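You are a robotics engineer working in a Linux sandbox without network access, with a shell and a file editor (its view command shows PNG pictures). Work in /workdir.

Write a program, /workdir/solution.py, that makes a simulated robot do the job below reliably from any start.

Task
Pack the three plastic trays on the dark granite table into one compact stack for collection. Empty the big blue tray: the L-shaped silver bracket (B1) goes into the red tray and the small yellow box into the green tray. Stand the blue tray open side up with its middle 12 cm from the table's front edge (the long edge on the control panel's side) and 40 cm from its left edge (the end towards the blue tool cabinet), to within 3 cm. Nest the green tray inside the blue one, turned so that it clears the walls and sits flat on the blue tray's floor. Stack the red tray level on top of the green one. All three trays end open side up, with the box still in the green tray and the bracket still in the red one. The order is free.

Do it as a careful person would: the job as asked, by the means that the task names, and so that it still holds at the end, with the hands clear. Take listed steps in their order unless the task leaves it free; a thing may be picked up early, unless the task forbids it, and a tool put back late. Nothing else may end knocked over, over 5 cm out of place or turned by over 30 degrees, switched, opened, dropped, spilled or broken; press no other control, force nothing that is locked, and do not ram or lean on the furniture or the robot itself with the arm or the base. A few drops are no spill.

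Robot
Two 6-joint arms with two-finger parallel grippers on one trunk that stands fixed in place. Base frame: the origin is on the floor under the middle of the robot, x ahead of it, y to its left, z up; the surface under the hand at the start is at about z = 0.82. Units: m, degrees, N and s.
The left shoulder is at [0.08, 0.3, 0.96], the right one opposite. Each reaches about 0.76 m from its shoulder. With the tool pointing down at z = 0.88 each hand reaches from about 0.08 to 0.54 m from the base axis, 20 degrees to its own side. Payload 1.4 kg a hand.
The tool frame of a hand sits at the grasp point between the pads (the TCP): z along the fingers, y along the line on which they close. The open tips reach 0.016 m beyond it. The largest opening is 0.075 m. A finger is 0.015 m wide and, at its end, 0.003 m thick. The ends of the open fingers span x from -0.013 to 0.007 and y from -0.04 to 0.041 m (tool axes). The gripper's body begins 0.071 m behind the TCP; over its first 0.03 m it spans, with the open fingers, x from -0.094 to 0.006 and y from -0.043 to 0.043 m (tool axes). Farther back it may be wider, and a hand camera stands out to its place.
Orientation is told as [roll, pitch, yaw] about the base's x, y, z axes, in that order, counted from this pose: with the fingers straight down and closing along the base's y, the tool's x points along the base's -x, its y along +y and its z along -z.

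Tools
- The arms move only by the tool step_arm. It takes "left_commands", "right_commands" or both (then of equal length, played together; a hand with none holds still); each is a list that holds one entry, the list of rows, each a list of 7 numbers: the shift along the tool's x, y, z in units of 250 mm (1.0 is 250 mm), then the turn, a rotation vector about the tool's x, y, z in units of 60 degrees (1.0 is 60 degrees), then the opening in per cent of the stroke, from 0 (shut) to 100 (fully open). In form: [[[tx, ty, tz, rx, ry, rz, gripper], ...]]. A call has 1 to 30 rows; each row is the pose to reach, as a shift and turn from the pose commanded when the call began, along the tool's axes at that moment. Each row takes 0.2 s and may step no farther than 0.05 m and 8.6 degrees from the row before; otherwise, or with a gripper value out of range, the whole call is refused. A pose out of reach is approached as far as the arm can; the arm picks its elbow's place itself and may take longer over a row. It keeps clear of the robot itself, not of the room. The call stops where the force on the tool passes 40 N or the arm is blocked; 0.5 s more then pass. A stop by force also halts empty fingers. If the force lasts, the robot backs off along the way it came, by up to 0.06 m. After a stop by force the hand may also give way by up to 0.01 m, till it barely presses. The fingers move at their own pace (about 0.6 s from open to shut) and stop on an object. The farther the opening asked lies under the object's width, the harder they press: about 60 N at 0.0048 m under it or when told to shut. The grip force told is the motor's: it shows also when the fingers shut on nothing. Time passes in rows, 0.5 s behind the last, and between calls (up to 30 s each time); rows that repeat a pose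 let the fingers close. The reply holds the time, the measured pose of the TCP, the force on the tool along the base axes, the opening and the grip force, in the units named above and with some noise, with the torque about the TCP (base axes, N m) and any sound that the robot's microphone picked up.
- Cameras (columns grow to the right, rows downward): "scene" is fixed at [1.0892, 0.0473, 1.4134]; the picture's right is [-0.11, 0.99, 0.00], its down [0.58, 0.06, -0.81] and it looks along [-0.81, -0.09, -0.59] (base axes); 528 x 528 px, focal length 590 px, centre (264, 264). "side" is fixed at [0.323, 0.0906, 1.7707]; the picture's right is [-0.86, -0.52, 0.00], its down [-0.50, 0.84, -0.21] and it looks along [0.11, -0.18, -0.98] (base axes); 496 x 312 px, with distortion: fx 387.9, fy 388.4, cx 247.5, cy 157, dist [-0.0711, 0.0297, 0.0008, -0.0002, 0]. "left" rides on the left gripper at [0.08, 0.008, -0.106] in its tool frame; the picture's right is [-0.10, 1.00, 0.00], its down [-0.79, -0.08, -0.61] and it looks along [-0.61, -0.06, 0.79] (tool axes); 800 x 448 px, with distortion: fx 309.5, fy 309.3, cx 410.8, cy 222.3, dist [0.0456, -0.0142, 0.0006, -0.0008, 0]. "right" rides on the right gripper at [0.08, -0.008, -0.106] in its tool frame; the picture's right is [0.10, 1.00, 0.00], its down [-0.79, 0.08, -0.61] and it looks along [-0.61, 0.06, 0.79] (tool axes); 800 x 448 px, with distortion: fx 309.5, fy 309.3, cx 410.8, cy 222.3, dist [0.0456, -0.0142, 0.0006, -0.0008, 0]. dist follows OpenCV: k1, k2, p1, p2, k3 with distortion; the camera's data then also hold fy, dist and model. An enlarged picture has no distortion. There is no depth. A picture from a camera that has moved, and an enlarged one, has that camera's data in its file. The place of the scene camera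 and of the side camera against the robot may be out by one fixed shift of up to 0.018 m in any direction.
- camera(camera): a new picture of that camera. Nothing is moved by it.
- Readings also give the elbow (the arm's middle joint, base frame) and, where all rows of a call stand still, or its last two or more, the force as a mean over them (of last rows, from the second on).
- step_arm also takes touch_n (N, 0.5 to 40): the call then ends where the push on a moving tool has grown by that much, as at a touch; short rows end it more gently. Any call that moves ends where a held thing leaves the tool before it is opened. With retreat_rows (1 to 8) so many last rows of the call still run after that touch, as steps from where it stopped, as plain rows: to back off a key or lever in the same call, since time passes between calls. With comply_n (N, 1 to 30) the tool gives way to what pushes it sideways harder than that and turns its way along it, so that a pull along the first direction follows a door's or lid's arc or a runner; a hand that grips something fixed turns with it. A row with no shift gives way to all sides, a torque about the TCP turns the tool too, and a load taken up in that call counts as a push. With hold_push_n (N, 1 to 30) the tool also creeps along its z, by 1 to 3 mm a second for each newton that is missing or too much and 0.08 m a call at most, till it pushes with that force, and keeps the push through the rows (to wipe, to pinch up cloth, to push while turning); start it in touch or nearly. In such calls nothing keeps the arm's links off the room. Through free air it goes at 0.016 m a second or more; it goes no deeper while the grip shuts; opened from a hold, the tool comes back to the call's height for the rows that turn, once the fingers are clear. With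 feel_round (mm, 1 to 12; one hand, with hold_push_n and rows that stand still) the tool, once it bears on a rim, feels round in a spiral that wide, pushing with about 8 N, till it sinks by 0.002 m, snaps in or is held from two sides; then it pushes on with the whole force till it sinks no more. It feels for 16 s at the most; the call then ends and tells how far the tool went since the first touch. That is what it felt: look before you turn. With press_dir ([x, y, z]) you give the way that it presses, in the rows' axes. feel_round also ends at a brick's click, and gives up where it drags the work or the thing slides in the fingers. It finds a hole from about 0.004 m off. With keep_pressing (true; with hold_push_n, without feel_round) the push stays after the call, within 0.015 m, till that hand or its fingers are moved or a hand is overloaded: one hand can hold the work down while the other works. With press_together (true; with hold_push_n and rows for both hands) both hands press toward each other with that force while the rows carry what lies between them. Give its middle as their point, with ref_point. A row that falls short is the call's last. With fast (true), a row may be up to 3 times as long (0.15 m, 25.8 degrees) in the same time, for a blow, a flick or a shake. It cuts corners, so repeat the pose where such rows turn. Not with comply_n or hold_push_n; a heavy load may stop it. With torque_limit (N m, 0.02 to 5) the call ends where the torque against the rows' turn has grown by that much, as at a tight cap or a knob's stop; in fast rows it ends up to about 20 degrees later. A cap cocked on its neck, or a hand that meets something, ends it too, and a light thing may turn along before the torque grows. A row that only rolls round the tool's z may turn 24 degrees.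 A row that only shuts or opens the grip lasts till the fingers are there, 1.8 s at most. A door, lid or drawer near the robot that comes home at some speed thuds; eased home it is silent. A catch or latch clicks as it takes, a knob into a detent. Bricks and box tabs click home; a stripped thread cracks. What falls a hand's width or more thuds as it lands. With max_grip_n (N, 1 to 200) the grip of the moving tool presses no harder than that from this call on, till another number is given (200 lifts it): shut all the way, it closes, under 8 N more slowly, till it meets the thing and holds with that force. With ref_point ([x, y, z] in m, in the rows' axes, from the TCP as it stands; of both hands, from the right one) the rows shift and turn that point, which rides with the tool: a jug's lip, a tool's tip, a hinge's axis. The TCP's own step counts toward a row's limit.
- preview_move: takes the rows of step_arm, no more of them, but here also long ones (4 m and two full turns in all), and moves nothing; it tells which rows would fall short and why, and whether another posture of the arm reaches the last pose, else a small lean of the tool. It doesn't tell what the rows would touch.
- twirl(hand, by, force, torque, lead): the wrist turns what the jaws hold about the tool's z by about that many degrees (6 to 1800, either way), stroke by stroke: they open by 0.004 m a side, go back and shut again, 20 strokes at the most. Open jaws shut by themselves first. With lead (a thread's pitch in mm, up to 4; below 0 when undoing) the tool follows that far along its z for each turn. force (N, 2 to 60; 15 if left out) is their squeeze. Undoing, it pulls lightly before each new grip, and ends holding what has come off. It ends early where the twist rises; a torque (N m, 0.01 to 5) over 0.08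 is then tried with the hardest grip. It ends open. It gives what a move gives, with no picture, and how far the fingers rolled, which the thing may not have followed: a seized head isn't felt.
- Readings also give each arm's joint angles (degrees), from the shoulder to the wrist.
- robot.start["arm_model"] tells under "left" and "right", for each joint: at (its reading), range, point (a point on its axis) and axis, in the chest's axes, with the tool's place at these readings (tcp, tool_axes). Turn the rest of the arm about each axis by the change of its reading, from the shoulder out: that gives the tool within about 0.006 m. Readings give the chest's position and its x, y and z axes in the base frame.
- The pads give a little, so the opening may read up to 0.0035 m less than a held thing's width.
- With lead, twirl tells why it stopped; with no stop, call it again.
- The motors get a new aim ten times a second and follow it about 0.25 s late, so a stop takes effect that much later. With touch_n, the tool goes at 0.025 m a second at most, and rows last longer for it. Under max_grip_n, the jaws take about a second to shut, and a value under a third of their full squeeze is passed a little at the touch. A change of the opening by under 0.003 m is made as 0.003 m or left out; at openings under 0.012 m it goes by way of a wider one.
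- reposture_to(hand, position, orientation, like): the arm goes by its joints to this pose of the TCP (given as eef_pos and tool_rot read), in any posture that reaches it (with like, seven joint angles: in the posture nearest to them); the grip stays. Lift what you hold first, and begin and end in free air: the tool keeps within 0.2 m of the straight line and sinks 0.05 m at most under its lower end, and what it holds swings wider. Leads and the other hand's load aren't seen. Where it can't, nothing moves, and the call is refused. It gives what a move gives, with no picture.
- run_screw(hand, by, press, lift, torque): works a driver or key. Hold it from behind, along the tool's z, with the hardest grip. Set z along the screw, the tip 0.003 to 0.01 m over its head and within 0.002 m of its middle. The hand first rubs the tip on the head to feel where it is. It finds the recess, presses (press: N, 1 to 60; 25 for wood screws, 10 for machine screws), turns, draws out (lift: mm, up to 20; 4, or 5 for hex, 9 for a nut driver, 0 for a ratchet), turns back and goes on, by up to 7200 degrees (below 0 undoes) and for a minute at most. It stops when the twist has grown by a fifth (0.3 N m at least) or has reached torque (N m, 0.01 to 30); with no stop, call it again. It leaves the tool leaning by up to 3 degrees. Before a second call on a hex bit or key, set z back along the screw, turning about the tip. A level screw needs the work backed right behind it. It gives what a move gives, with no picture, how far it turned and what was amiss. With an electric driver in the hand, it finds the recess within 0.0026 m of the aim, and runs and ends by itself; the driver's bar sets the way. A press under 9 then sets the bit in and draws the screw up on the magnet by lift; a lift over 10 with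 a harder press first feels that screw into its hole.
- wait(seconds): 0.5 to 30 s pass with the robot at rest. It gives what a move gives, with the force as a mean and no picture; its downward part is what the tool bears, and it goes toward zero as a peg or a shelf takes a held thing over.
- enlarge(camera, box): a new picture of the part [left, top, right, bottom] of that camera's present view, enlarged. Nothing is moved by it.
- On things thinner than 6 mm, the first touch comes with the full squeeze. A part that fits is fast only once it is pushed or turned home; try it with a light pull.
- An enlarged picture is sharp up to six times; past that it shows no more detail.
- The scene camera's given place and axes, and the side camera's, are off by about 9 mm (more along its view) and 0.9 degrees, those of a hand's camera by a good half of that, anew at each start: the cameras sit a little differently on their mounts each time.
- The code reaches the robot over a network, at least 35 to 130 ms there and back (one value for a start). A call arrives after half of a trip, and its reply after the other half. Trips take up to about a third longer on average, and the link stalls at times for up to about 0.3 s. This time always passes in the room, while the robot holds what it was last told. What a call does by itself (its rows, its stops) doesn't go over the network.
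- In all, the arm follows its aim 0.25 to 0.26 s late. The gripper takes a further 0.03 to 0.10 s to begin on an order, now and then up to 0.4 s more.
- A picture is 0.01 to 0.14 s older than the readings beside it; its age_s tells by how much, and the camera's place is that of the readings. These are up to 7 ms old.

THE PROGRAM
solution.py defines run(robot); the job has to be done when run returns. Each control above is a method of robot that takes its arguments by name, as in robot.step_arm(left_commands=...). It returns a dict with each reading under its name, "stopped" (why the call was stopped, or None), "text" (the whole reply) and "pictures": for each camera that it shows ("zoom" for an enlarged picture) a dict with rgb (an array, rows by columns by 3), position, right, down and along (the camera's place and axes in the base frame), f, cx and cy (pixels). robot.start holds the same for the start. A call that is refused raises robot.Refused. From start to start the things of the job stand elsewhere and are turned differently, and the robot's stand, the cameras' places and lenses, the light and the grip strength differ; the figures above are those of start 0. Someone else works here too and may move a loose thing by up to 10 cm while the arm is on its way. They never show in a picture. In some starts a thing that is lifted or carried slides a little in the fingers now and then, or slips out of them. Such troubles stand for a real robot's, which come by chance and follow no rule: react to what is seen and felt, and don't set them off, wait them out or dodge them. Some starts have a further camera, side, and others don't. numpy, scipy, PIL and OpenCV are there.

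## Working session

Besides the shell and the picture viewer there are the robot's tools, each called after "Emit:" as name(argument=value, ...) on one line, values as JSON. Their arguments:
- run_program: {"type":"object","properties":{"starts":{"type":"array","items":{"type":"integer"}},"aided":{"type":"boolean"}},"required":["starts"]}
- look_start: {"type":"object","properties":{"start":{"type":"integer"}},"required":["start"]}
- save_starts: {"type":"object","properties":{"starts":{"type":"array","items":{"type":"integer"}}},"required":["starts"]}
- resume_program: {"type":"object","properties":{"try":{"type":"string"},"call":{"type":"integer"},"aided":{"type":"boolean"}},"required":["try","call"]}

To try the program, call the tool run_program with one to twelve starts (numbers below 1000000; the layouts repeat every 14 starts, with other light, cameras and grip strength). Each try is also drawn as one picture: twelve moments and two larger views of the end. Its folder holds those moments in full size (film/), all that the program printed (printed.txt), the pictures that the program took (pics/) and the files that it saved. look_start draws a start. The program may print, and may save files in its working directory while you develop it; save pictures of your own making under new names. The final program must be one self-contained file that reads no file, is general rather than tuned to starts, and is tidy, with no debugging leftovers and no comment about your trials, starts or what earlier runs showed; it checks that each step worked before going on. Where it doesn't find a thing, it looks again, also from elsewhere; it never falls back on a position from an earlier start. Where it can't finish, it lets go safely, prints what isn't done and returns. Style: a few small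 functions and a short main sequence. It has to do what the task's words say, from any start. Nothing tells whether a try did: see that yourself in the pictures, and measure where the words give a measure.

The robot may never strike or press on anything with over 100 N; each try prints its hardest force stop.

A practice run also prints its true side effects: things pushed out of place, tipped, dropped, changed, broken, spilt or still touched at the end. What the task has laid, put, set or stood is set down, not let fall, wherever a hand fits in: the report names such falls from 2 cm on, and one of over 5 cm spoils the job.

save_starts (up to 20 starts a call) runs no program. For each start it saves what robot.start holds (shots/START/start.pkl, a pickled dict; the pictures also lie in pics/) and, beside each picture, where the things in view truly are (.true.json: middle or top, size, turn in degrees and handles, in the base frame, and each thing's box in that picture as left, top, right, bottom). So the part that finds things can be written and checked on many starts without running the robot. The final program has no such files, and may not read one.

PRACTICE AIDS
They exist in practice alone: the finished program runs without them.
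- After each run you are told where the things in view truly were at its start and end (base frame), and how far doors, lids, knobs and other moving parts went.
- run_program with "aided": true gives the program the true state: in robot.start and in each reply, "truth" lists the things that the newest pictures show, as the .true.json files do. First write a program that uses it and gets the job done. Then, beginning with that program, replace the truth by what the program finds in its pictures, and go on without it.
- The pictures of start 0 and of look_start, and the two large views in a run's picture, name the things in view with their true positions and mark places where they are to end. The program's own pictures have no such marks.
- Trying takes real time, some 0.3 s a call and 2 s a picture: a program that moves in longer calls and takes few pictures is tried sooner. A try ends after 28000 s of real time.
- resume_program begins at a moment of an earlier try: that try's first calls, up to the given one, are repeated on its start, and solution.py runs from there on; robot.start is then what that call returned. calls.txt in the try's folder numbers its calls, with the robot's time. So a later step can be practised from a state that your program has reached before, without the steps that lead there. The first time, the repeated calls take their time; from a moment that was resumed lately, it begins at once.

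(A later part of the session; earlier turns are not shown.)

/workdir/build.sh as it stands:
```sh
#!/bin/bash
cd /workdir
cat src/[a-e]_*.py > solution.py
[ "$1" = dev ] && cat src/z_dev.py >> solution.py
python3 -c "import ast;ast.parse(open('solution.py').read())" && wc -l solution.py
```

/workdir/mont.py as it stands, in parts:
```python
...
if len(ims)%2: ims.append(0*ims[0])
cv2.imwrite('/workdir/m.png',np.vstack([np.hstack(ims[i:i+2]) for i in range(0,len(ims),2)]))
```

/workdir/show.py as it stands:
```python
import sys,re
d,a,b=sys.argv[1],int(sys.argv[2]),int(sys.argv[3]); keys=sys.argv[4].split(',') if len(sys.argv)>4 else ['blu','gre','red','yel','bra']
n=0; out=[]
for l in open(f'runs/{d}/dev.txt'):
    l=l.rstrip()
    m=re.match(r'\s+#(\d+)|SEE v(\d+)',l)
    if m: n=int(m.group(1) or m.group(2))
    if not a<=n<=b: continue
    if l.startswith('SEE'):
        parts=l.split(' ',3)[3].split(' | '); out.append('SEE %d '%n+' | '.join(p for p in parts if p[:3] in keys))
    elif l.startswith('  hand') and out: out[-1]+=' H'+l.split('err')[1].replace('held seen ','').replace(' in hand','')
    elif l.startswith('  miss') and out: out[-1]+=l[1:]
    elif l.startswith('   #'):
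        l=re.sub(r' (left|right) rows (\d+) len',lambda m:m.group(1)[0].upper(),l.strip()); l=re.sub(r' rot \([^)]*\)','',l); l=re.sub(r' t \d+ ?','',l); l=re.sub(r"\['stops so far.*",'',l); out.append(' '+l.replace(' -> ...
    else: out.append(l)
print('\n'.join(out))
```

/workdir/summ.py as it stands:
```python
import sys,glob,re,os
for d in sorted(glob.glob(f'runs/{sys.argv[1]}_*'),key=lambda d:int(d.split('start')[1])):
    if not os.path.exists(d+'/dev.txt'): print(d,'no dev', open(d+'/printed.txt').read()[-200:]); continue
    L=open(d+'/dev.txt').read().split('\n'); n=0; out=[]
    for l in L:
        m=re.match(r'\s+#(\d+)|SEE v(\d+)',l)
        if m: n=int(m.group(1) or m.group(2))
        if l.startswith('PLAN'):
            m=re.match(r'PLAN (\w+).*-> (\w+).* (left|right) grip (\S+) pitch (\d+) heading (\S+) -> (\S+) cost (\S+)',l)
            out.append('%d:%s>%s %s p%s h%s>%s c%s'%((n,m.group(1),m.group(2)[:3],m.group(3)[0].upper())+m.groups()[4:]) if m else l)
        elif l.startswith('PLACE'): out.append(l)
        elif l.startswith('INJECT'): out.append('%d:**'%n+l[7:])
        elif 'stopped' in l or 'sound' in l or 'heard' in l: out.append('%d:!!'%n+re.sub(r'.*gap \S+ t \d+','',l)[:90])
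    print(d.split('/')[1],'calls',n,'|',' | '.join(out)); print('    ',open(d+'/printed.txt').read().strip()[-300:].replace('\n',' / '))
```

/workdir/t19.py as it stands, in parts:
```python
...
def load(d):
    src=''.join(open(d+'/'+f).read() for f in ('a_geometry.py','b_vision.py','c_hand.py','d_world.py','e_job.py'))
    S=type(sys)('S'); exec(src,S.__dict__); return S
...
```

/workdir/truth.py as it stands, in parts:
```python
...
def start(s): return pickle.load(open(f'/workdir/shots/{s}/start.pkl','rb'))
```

```bash
cd /workdir && ./build.sh && ls runs/028_start53/pics/*.png | xargs -n1 basename | tr '\n' ' ' | head -c 2500; echo; cat runs/028_start53/pics/016_right.json; echo; ls runs/028_start53/film; python3 summ.py 029 | head -20; python3 show.py 029_start53 30 60 red,bra,blu
```

```text
1360 solution.py
000_left.png 000_right.png 000_scene.png 000_side.png 002_left.png 005_right.png 006_scene.png 007_scene.png 008_zoom.png 010_left.png 013_scene.png 014_zoom.png 016_right.png 019_right.png 021_right.png 026_right.png 029_right.png 031_right.png 036_right.png 037_zoom.png 040_scene.png 041_zoom.png 044_left.png 046_left.png 048_left.png 052_left.png 055_left.png 057_left.png 058_scene.png 060_left.png 063_left.png 065_left.png 070_left.png 072_left.png 075_left.png 079_left.png 082_left.png 086_left.png 089_left.png 091_left.png 096_left.png 098_left.png 103_left.png 110_left.png 111_zoom.png 113_scene.png 114_zoom.png 116_right.png 119_right.png 121_right.png 125_right.png 128_right.png 130_right.png 132_right.png 134_right.png 136_right.png 139_right.png 141_right.png 145_right.png 146_zoom.png 149_scene.png 150_zoom.png 152_left.png 154_left.png 157_left.png 160_left.png 162_left.png 164_left.png 166_left.png 169_left.png 171_left.png 173_left.png 175_left.png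 177_left.png 179_left.png 181_left.png 184_left.png 186_left.png 188_left.png 192_left.png 199_left.png 200_zoom.png 202_scene.png 203_zoom.png 205_left.png 207_left.png 209_left.png 213_left.png 215_left.png 217_left.png 219_left.png 221_left.png 223_left.png 225_left.png 228_left.png 230_left.png 232_left.png 234_left.png 236_left.png 238_left.png 240_left.png 243_left.png 246_left.png 248_left.png 251_left.png 255_left.png 256_zoom.png 259_scene.png 260_zoom.png 262_left.png 264_left.png 266_left.png 269_left.png 271_left.png 274_left.png 276_left.png 278_left.png 280_left.png 284_left.png 285_zoom.png 289_scene.png 290_zoom.png 292_left.png 294_left.png 296_left.png 299_left.png 301_left.png 304_left.png 306_left.png 308_left.png 310_left.png 312_left.png 314_left.png 318_left.png 322_left.png 325_left.png 327_left.png 329_left.png 331_left.png 335_left.png 338_left.png 340_left.png 342_left.png 347_left.png 348_zoom.png 350_scene.png 351_zoom.png 353_left.png 355_left.png 357_left.png 360_left.png 362_left.png 364_left.png 366_left.png 369_left.png 371_left.png 373_left.png 375_left.png 377_left.png 379_left.png 381_left.png 383_left.png 385_left.png 387_left.png 391_left.png 393_left.png 396_left.png 398_left.png 401_left.png 405_left.png 406_zoom.png 408_scene.png 409_zoom.png 411_left.png 413_left.png 415_left.png 418_left.png 420_left.png 422_left.png 424_left.png 426_left.png 428_left.png 430_left.png 433_left.png 435_left.png 437_left.png 439_left.png 441_left.png 443_left.png 
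{"position": [0.3943, -0.1275, 0.9861], "right": [-0.0066, 0.9999, -0.0104], "down": [0.4703, 0.0122, 0.8824], "along": [0.8824, 0.001, -0.4704], "f": 309.5, "cx": 410.8, "cy": 222.3, "fy": 309.3, "dist": [0.0456, -0.0142, 0.0006, -0.0008, 0], "model": "radial", "age_s": 0.046}
00_0s.png
01_38s.png
02_68s.png
03_87s.png
04_123s.png
05_153s.png
06_205s.png
07_253s.png
08_333s.png
09_391s.png
10_482s.png
11_534s.png
029_start53 calls 142 | PLACE (462,4,820) 90.2 (2,4) | 12:blue>Non R p25 h0>0 c11.9 | 38:bracket>Non L p15 h0>0 c11.9 | 38:bracket>red L p15 h-90>-2 c11.7 | 61:yellow>Non R p15 h0>0 c11.5 | 61:yellow>gre R p15 h0>32 c10.6 | 84:green>blu R p15 h-58>0 c10.1 | 113:red>gre L p25 h-47>0 c12.5
     The trays are stacked, with the box in the green one and the bracket in the red one.
SEE 30 blu*! (463,6,-1) -90 t0 e(0,-0,-2)0 T0 | red* (555,221,0) -47 t0 e(-1,0,0)-0 T0 | bra (493,31,3) -90 t0 e(-3,-3,-1)0 T0 H (-1,-3,-3) (-3,-1,4) True (94,-19,25)
 #31R 0 g36(444,-81,852) F (-0,0,1) 26.5
 #32R 58 g36(444,-81,897) F (2,0,-2) 26.5 miss (0,1,-1)
 #33R 51 g36(406,-80,930) F (4,2,0) 26.5 miss (2,1,3)
SEE 35 blu* (463,7,0) -90 t0 e(-0,-0,0)0 T0 | red* (556,222,0) -47 t0 e(-0,1,0)-0 T0 | bra* (493,34,4) -90 t0 e(-3,-0,0)0 T0 H (-1,-3,-3) (-3,-1,4)
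 #36R 307 g100(359,-367,1031) F (-2,1,-3) 74.7 miss (-2,0,-2)
SEE 37 blu* (463,6,0) -90 t0 e(-0,-1,0)0 T0 | red* (556,221,0) -47 t0 e(-0,0,0)0 T0 | bra* (497,35,4) -90 t0 e(1,1,0)0 T0
SEE 38 blu* (463,6,0) -90 t0 e(-0,-1,0)0 T0 | red* (556,222,0) -47 t0 e(-0,1,0)-0 T0 | bra* (496,35,4) -90 t0 e(0,1,0)0 T0
PLAN bracket -> None left grip (-12,13,20) pitch 15 heading 0 -> 0 cost 11.9 0.0s
PLAN bracket -> red tray left grip (13,-8,20) pitch 15 heading -90 -> -2 cost 11.7 0.1s
 #39L 349 g41(482,68,917) F (-7,4,-2) 31.2 miss (-0,1,-0)
SEE 40 blu* (462,6,0) -90 t0 e(-1,-1,0)0 T0 | red (556,222,0) -47 t0 e(-0,1,0)-0 T0 | bra* (495,37,4) -90 t0 e(-1,3,0)0 T0 H (1,5,-4) (1,1,0)
 #41L 57 g41(481,25,880) F (-4,3,-0) 31.2 miss (0,-1,1)
SEE 42 blu* (462,6,0) -90 t0 e(-1,-1,0)0 T0 | red (556,222,0) -47 t0 e(-0,1,0)-0 T0 | bra* (495,36,4) -90 t0 e(-1,2,0)0 T0 H (1,5,-3) (2,1,-0)
 #43L 36 g41(480,27,844) F (1,-1,2) 31.2 miss (-1,2,-2)
SEE 44 blu* (463,6,0) -90 t0 e(-0,-1,0)0 T0 | red (556,222,0) -47 t0 e(-0,1,0)-0 T0 | bra* (495,36,4) -90 t0 e(-1,2,0)0 T0 H (-1,4,-3) (2,1,-0)
 #45L 0 g0(480,27,844) F (-6,3,0) 17.5
 #46L 51 g0(479,28,889) F (-5,2,-1) 17.5 miss (-1,1,-3)
SEE 47 blu* (462,6,0) -90 t0 e(-1,-1,0)0 T0 | red (556,222,0) -47 t0 e(-0,1,0)-0 T0 | bra! (495,35,49) -90 t0 e(1,1,-0)1 T0 H (-0,3,-3) (2,1,-0) False (17,-10,12)
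 #48L 98 g0(524,112,890) F (-5,2,-2) 17.5 miss (0,-1,-0)
SEE 49 blu* (463,6,0) -90 t0 e(-0,-1,0)0 T0 | red* (556,222,0) -47 t0 e(-0,1,0)0 T0 | bra! (532,129,51) -46 t1 e(-0,3,0)1 T1 H (-0,3,-2) (1,1,-0) False (17,-10,12)
 #50L 105 g0(568,209,894) F (-0,-0,0) 17.5 miss (-0,1,2)
SEE 51 blu (463,6,0) -90 t0 e(-0,-1,0)0 T0 | red* (556,222,0) -47 t0 e(-0,1,0)0 T0 | bra! (563,226,54) -1 t1 e(-1,3,-0)2 T2 H (0,1,-2) (0,2,0) False (17,-10,12)
 #52L 60 g0(567,209,843) F (8,-1,6) 17.5 miss (-0,-1,7)
SEE 53 blu (463,6,0) -90 t0 e(-0,-1,0)0 T0 | red* (556,222,0) -47 t0 e(-0,1,0)0 T0 | bra! (561,228,5) -2 t0 e(-2,3,1)1 T0 H (-1,3,-1) (0,2,0) False (17,-10,12)
 #54L 0 g41(566,209,843) F (-4,2,-0) 31.5
 #55L 55 g41(568,209,890) F (-6,2,-2) 31.5 miss (1,0,-6)
 #56L 54 g41(528,211,920) F (5,-1,1) 31.5 miss (0,1,0)
SEE 58 blu* (463,6,0) -90 t0 e(-0,-1,0)0 T0 | red* (555,222,0) -47 t0 e(-1,1,0)-0 T0 | bra* (561,227,4) -2 t0 e(-2,2,0)1 T0 H (-1,3,-2) (0,1,0)
 #59L 256 g100(360,366,1032) F (0,-0,-2) 75.0 miss (-1,-1,0)
SEE 60 blu* (463,6,0) -90 t0 e(-0,-1,0)0 T0 | red* (556,221,0) -47 t0 e(-0,0,0)0 T0 | bra* (563,226,4) -2 t0 e(0,1,0)1 T0
```

```bash
cd /workdir && cat > pm.py <<'E'
import sys,cv2,glob,numpy as np,json
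d=sys.argv[1]; ims=[]
for k in sys.argv[2:]:
    f=sorted(glob.glob(f'{d}/pics/{int(k):03d}_*.png'))[-1]; im=cv2.imread(f)
    s=min(533/im.shape[1],300/im.shape[0]); im=cv2.resize(im,None,fx=s,fy=s,interpolation=cv2.INTER_AREA); c=np.zeros((300,533,3),np.uint8); c[:im.shape[0],:im.shape[1]]=im[:300,:533]
    cv2.putText(c,k,(5,25),0,.8,(0,255,255),2); ims.append(c)
while len(ims)%3: ims.append(0*ims[0])
cv2.imwrite('/workdir/m.png',np.vstack([np.hstack(ims[i:i+3]) for i in range(0,len(ims),3)]))
E
python3 pm.py runs/028_start53 52 55 57 58 60 63 65 70 72 75 79 82 86 89 91
```

```text
(no output)
```

View /workdir/m.png

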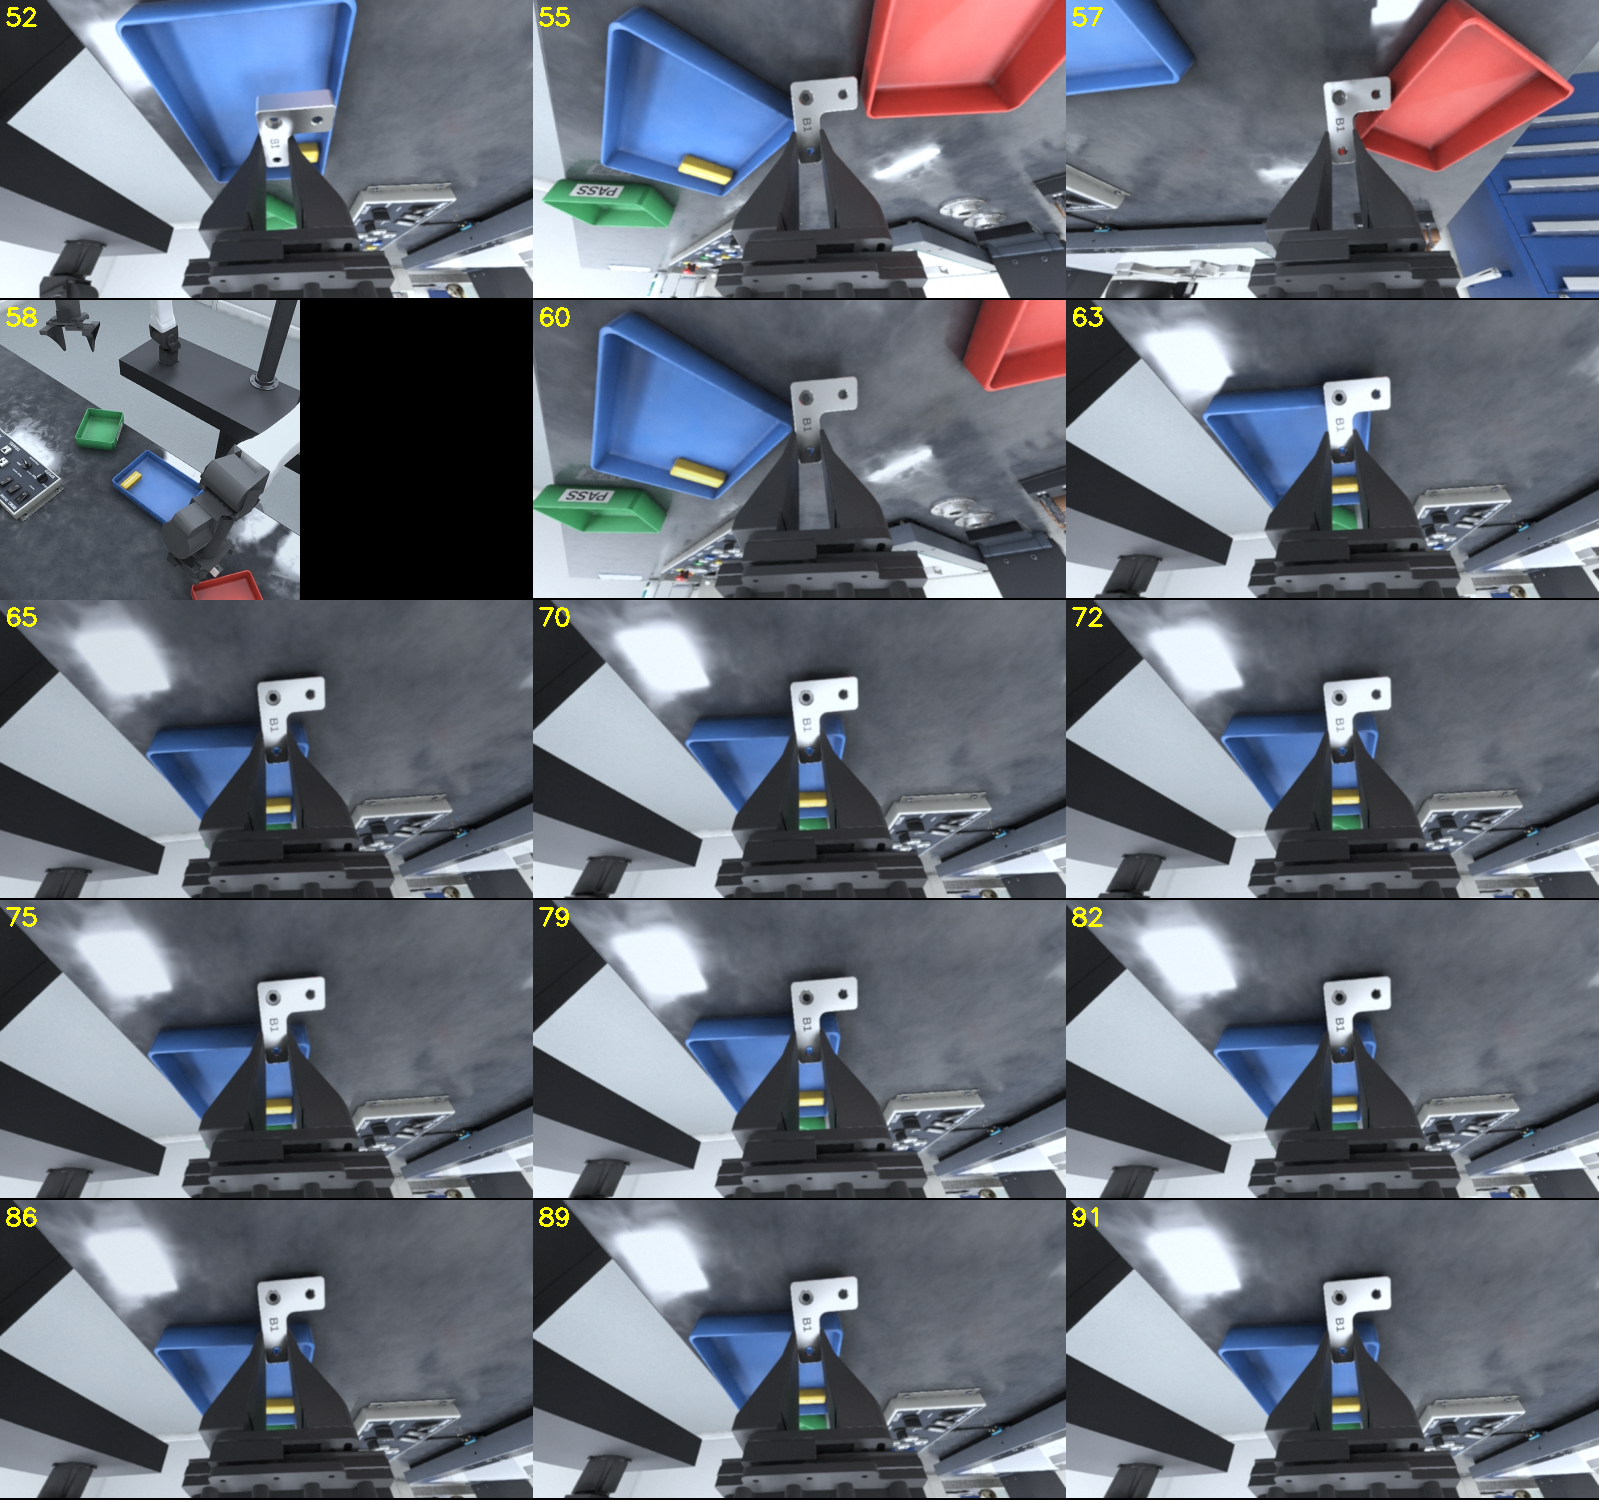

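```bash
cd /workdir && ls runs/028_start53/pics/*.png | xargs -n1 basename | tail -32 | tr '\n' ' '; tail -32 runs/028_start53/calls.txt | tr '\n' ';'; python3 pm.py runs/028_start53 110 111 114 121 132 141 146 150 203 260 290 351
```

```text
375_left.png 377_left.png 379_left.png 381_left.png 383_left.png 385_left.png 387_left.png 391_left.png 393_left.png 396_left.png 398_left.png 401_left.png 405_left.png 406_zoom.png 408_scene.png 409_zoom.png 411_left.png 413_left.png 415_left.png 418_left.png 420_left.png 422_left.png 424_left.png 426_left.png 428_left.png 430_left.png 433_left.png 435_left.png 437_left.png 439_left.png 441_left.png 443_left.png 382 498.9 s step_arm;383 499.0 s camera;384 501.0 s step_arm;385 501.2 s camera;386 503.2 s step_arm;387 503.3 s camera;388 504.7 s step_arm;389 504.9 s camera;390 506.2 s step_arm;391 506.4 s camera;392 507.8 s step_arm;393 507.9 s camera;394 509.4 s step_arm;395 509.5 s camera;396 510.9 s step_arm;397 511.1 s camera;398 513.1 s step_arm;399 513.2 s camera;400 515.0 s step_arm;401 515.2 s camera;402 516.8 s step_arm;403 516.9 s camera;404 518.7 s step_arm;405 518.9 s camera;406 520.6 s step_arm;407 521.6 s step_arm;408 523.8 s step_arm;409 525.9 s step_arm;410 527.9 s step_arm;411 530.0 s step_arm;412 532.1 s step_arm;413 534.1 s step_arm;
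```

View /workdir/m.png

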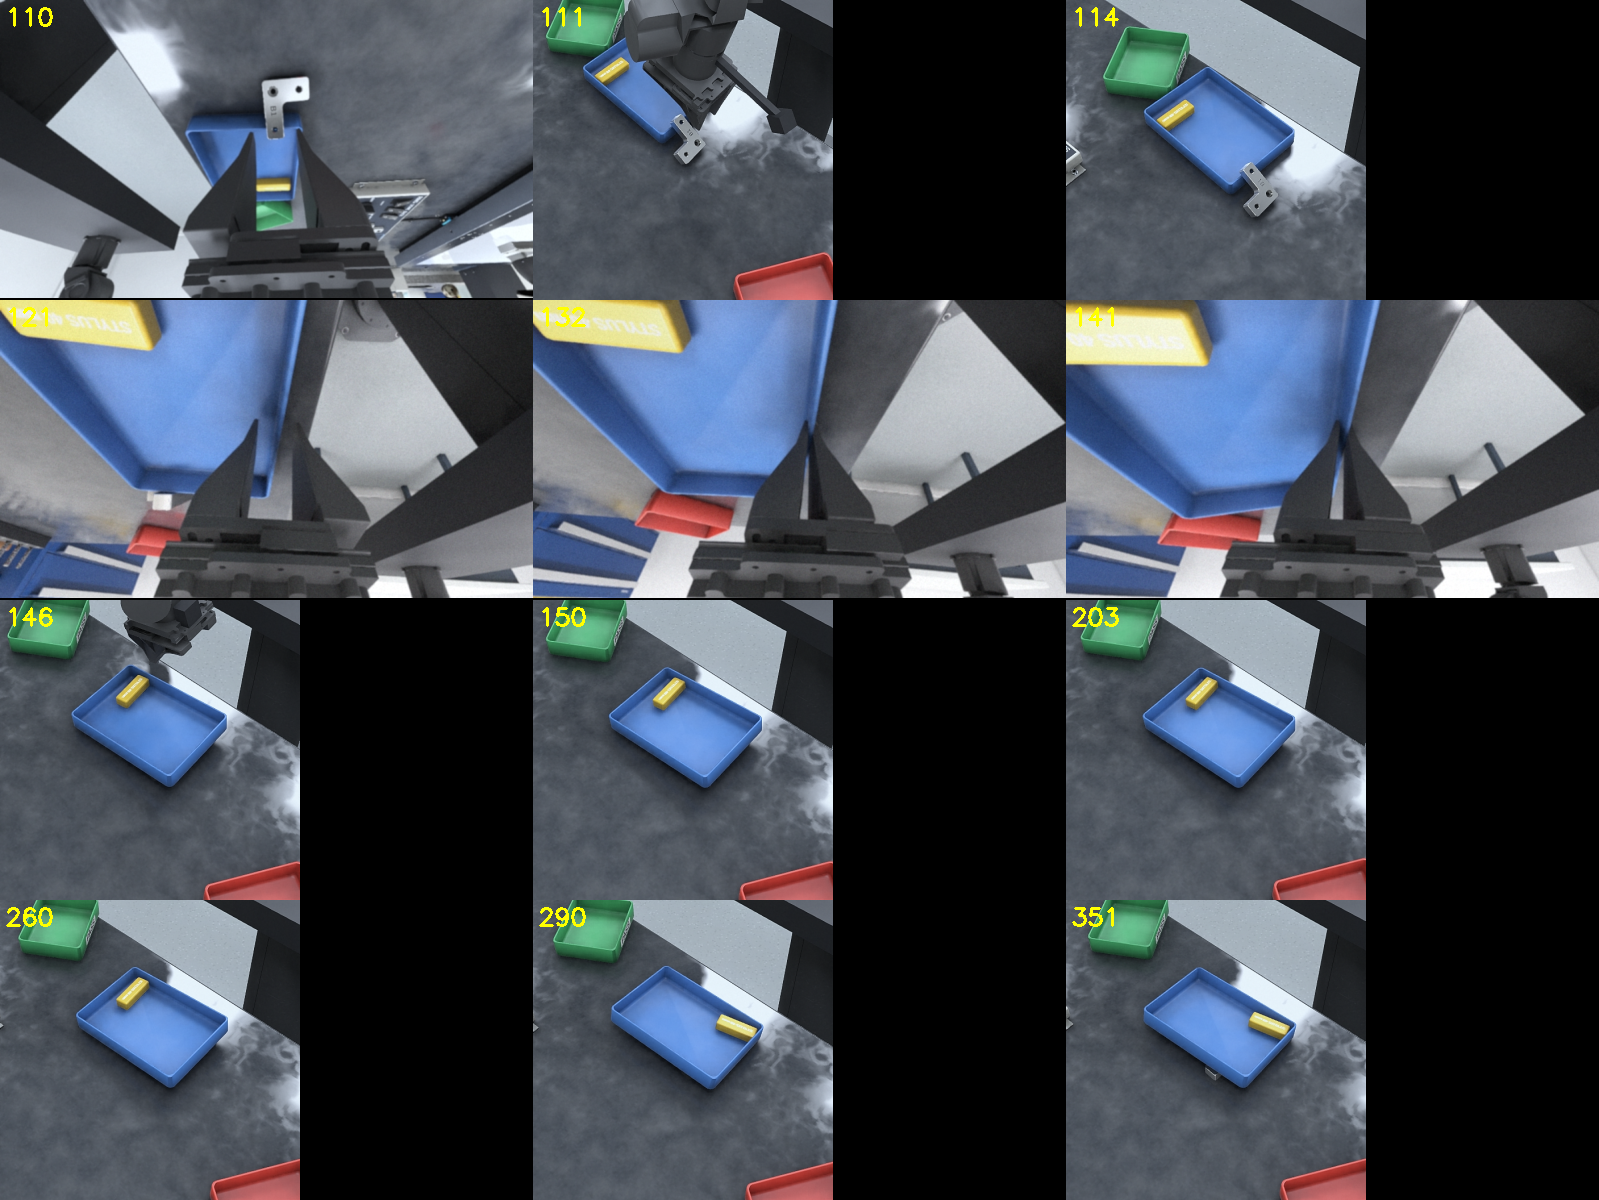

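```bash
cd /workdir && python3 pm.py runs/028_start53 409 415 420 428 437 443 && python3 - <<'E'
import json,glob,numpy as np,cv2
for k in (411,415,418,420,422,424,426,428,430,433,435,437,439,441,443):
    j=json.load(open(glob.glob(f'runs/028_start53/pics/{k}_*.json')[0])); print(k,j['position'],j['along'],j['right'])
a=cv2.imread('m.png'); b=cv2.imread('runs/028_start53/film/11_534s.png'); b=cv2.resize(b,(600,600)); cv2.imwrite('m.png',np.hstack([cv2.resize(a,(1200,450)).__class__(0) if 0 else np.vstack([cv2.resize(a,(1200,450)),np.zeros((150,1200,3),np.uint8)]),b]))
E
```

```text
411 [0.306, 0.0883, 1.0006] [0.8933, -0.0161, -0.4492] [0.028, 0.9994, 0.0199]
415 [0.3497, 0.0882, 0.9214] [0.9008, -0.0039, -0.4342] [0.0114, 0.9998, 0.0147]
418 [0.3547, 0.1042, 0.9426] [0.8179, -0.0586, -0.5723] [0.0836, 0.9964, 0.0174]
420 [0.3579, 0.1013, 0.9372] [0.8269, -0.0631, -0.5588] [0.0774, 0.997, 0.002]
422 [0.3582, 0.1005, 0.9347] [0.8276, -0.0707, -0.5568] [0.0884, 0.9961, 0.0048]
424 [0.3594, 0.0985, 0.934] [0.8239, -0.0623, -0.5634] [0.0805, 0.9967, 0.0076]
426 [0.3596, 0.0929, 0.937] [0.8213, -0.0344, -0.5695] [0.075, 0.996, 0.0481]
428 [0.3585, 0.0939, 0.9372] [0.8234, -0.0386, -0.5661] [0.0773, 0.996, 0.0447]
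430 [0.3584, 0.0941, 0.9395] [0.8165, -0.0371, -0.5762] [0.079, 0.9958, 0.048]
433 [0.3578, 0.0958, 0.9415] [0.8076, -0.0394, -0.5884] [0.0793, 0.996, 0.0423]
435 [0.3559, 0.0969, 0.942] [0.8054, -0.0394, -0.5913] [0.0811, 0.9957, 0.0442]
437 [0.3539, 0.1017, 0.9345] [0.8184, -0.0572, -0.5717] [0.0949, 0.9948, 0.0364]
439 [0.3559, 0.1004, 0.9359] [0.7864, -0.0452, -0.6161] [0.0927, 0.9946, 0.0454]
441 [0.3663, 0.0974, 0.9495] [0.6971, -0.0199, -0.7167] [0.0832, 0.9951, 0.0533]
443 [0.3671, 0.1004, 0.968] [0.4946, 0.0307, -0.8686] [0.0893, 0.9923, 0.0859]
```

View /workdir/m.png

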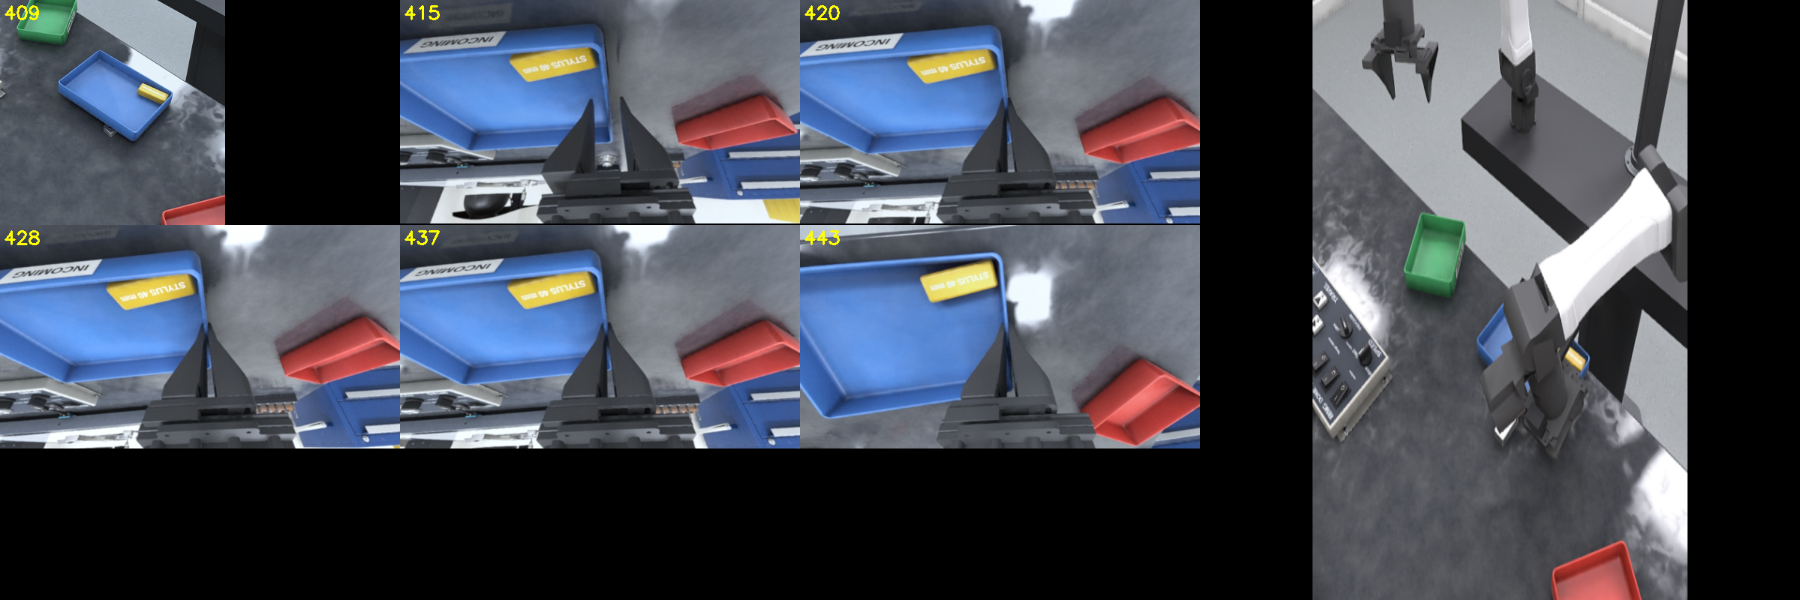

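```bash
cd /workdir && cat > solution.py <<'E'
def run(robot):
    print(robot.start["text"][:1500]); print(robot.start["stopped"]); print(list(robot.start))
    r = robot.wait(seconds=0.5); print(r["text"][:900])
E
python3 - <<'E'
import pickle,glob
s=pickle.load(open(sorted(glob.glob('/workdir/shots/*/start.pkl'))[0],'rb')); print(s['arm_model']['left']['range'])
E
```

```text
[[-148.0, 173.0], [-88.0, 118.0], [0.0, 0.0], [2.0, 175.0], [-88.0, 88.0], [2.0, 178.0], [-118.0, 118.0]]
```

Emit:
resume_program(try="028_start53", call=409)

```text
start 53: the program ran to its end; ended at 527 s after 1 calls; force stops 3, the hardest at 40 N; side effects: inbox is still touched; picture: runs/030_start53/film.png
truly, at the start (base frame, m): angle bracket middle [0.61, -0.004, 0.831], turned -90.0 degrees; reject tray middle [0.556, 0.221, 0.837], turned 133.0 degrees; stylus box middle [0.607, -0.094, 0.832], turned 0.0 degrees; pass tray middle [0.478, -0.22, 0.837], turned -147.0 degrees; incoming tray middle [0.577, -0.032, 0.834], turned -90.0 degrees; granite table middle [0.95, -0.43, 0.755], turned -90.0 degrees; program dial middle [0.64, -0.294, 0.852], turned to 0.0 degrees (shut 0.0, open 150.0); speed dial middle [0.64, -0.228, 0.852], turned to 75.0 degrees (shut 0.0, open 150.0); minus y key middle [0.646, -0.378, 0.847], slid to -0.0 (shut 0.0, open 0.003); minus x key middle [0.676, -0.348, 0.847], slid to -0.0 (shut 0.0, open 0.003); plus x key middle [0.676, -0.408, 0.847], slid to -0.0 (shut 0.0, open 0.003); down key middle [0.654, -0.454, 0.847], slid to -0.0 (shut 0.0, open 0.003); back light switch middle [0.706, -0.29, 0.846], turned to -11.0 degrees (shut -11.0, open 11.0); dome light switch middle [0.706, -0.255, 0.846], turned to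 -11.0 degrees (shut -11.0, open 11.0); plus y key middle [0.706, -0.378, 0.847], slid to -0.0 (shut 0.0, open 0.003); ring light switch middle [0.706, -0.22, 0.846], turned to 11.0 degrees (shut -11.0, open 11.0)
truly, at the end (base frame, m): angle bracket middle [0.521, 0.023, 0.827], turned -90.0 degrees; reject tray middle [0.59, 0.293, 0.837], turned 146.0 degrees; stylus box middle [0.364, 0.077, 0.832], turned -84.0 degrees; pass tray middle [0.418, -0.261, 0.837], turned -150.0 degrees; incoming tray middle [0.412, 0.017, 0.834], turned -91.0 degrees; granite table middle [0.95, -0.43, 0.755], turned -90.0 degrees; styli drawer middle [0.561, 0.106, 0.552], slid to 0.0 (shut 0.0, open 0.4); minus y key middle [0.646, -0.378, 0.847], slid to -0.0 (shut 0.0, open 0.003); program dial middle [0.64, -0.294, 0.852], turned to 0.0 degrees (shut 0.0, open 150.0); down key middle [0.654, -0.454, 0.847], slid to -0.0 (shut 0.0, open 0.003); speed dial middle [0.64, -0.228, 0.852], turned to 75.0 degrees (shut 0.0, open 150.0); minus x key middle [0.676, -0.348, 0.847], slid to -0.0 (shut 0.0, open 0.003); plus x key middle [0.676, -0.408, 0.847], slid to -0.0 (shut 0.0, open 0.003); park key middle [0.654, -0.5, 0.847], slid to -0.0 (shut 0.0, open 0.003); run key middle [0.654, -0.54, 0.847], slid to -0.0 (shut 0.0, open 0.003); plus y key middle [0.706, -0.378, 0.847], slid to -0.0 (shut 0.0, open 0.003)
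truly, parts that move: program dial turns from 0 (shut) to 150 (open) degrees: 0 at the start, 0 to 0 on the way, 0 at the end; speed dial turns from 0 (shut) to 150 (open) degrees: 75 at the start, 75 to 75 on the way, 75 at the end; minus y key slides from 0 (shut) to 3 (open) mm: -0 at the start, -0 to -0 on the way, -0 at the end; minus x key slides from 0 (shut) to 3 (open) mm: -0 at the start, -0 to -0 on the way, -0 at the end; plus x key slides from 0 (shut) to 3 (open) mm: -0 at the start, -0 to -0 on the way, -0 at the end; down key slides from 0 (shut) to 3 (open) mm: -0 at the start, -0 to -0 on the way, -0 at the end; back light switch turns from -11 (shut) to 11 (open) degrees: -11 at the start, -11 to -11 on the way, -11 at the end; dome light switch turns from -11 (shut) to 11 (open) degrees: -11 at the start, -11 to -11 on the way, -11 at the end
time: 525.9
left_eef_pos: [0.4119, 0.1163, 0.8427]
left_tool_rot: [6.5, 15.7, 1.0]
left_ft_force: [0.3, 0.0, 1.8]
left_mean force: [0.3, -0.05, 1.73]
left_wrist_torque: [-0.15, -0.16, 0.01]
left_finger_gap: 0.0265
left_gripper_force: 0.1
left_joint angles: [24.6, 62.3, 0.0, 46.5, 88.2, 89.2, 24.5]
left_elbow: [0.2911, 0.1939, 1.0829]
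right_eef_pos: [0.3567, -0.3706, 1.0323]
right_tool_rot: [1.3, -14.1, 30.3]
right_ft_force: [-1.1, 0.4, -0.7]
right_mean force: [-0.39, 0.21, -0.27]
right_wrist_torque: [0.04, -0.04, 0.01]
right_finger_gap: 0.075
right_gripper_force: 0.1
right_joint angles: [-13.6, 6.8, 0.0, 84.4, 79.5, 79.4, -43.2]
right_elbow: [0.1101, -0.312, 1.2221]
left joints allow a turn about the tool's z of: [10.0, -90.0]
chest position: [-0.0, 0.0001, 0.96]
chest axes: [[1.0, 0.0, 0.0], [0.0, 1.0, 0.0], [0.0, 0.0, 1.0]]
stops so far: 7, the hardest at 40 N
None
['stopped', 'text', 'time', 'left_eef_pos', 'left_tool_rot', 'left_ft_force', 'left_mean force', 'left_wrist_torque', 'left_finger_gap', 'left_gripper_force', 'left_joint angles', 'left_elbow', 'right_eef_pos', 'right_tool_rot', 'right_ft_force', 'right_mean force', 'right_wrist_torque', 'right_finger_gap', 'right_gripper_force', 'right_joint angles', 'right_elbow', "left joints allow a turn about the tool's z of", 'chest position', 'chest axes', 'stops so far', 'pictures', 'arm_model']
time: 527.0
left_eef_pos: [0.4119, 0.1163, 0.8427]
left_tool_rot: [6.5, 15.7, 1.0]
left_ft_force: [0.3, -0.3, 1.7]
left_mean force: [0.34, 0.46, 1.88]
left_wrist_torque: [-0.07, -0.11, -0.02]
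left_finger_gap: 0.0265
left_gripper_force: 0.0
left_joint angles: [24.6, 62.3, 0.0, 46.5, 88.2, 89.2, 24.5]
left_elbow: [0.2911, 0.1939, 1.0829]
right_eef_pos: [0.3567, -0.3706, 1.0323]
right_tool_rot: [1.3, -14.1, 30.3]
right_ft_force: [-0.5, 1.4, 0.5]
right_mean force: [-0.5, 0.13, -0.38]
right_wrist_torque: [-0.01, -0.02, -0.01]
right_finger_gap: 0.075
right_gripper_force: 0.0
right_joint angles: [-13.6, 6.8, 0.0, 84.4, 79.5, 79.4, -43.2]
right_elbow: [0.1101, -0.312, 1.2221]
chest position: [-0.0, 0.0001, 0.96]
chest axes: [[1.0, 0.0, 0.0], [0.0, 1.0, 0.0], [0.0, 0.0, 1.0]]
stops so far: 7, the hardest at 40 N
```

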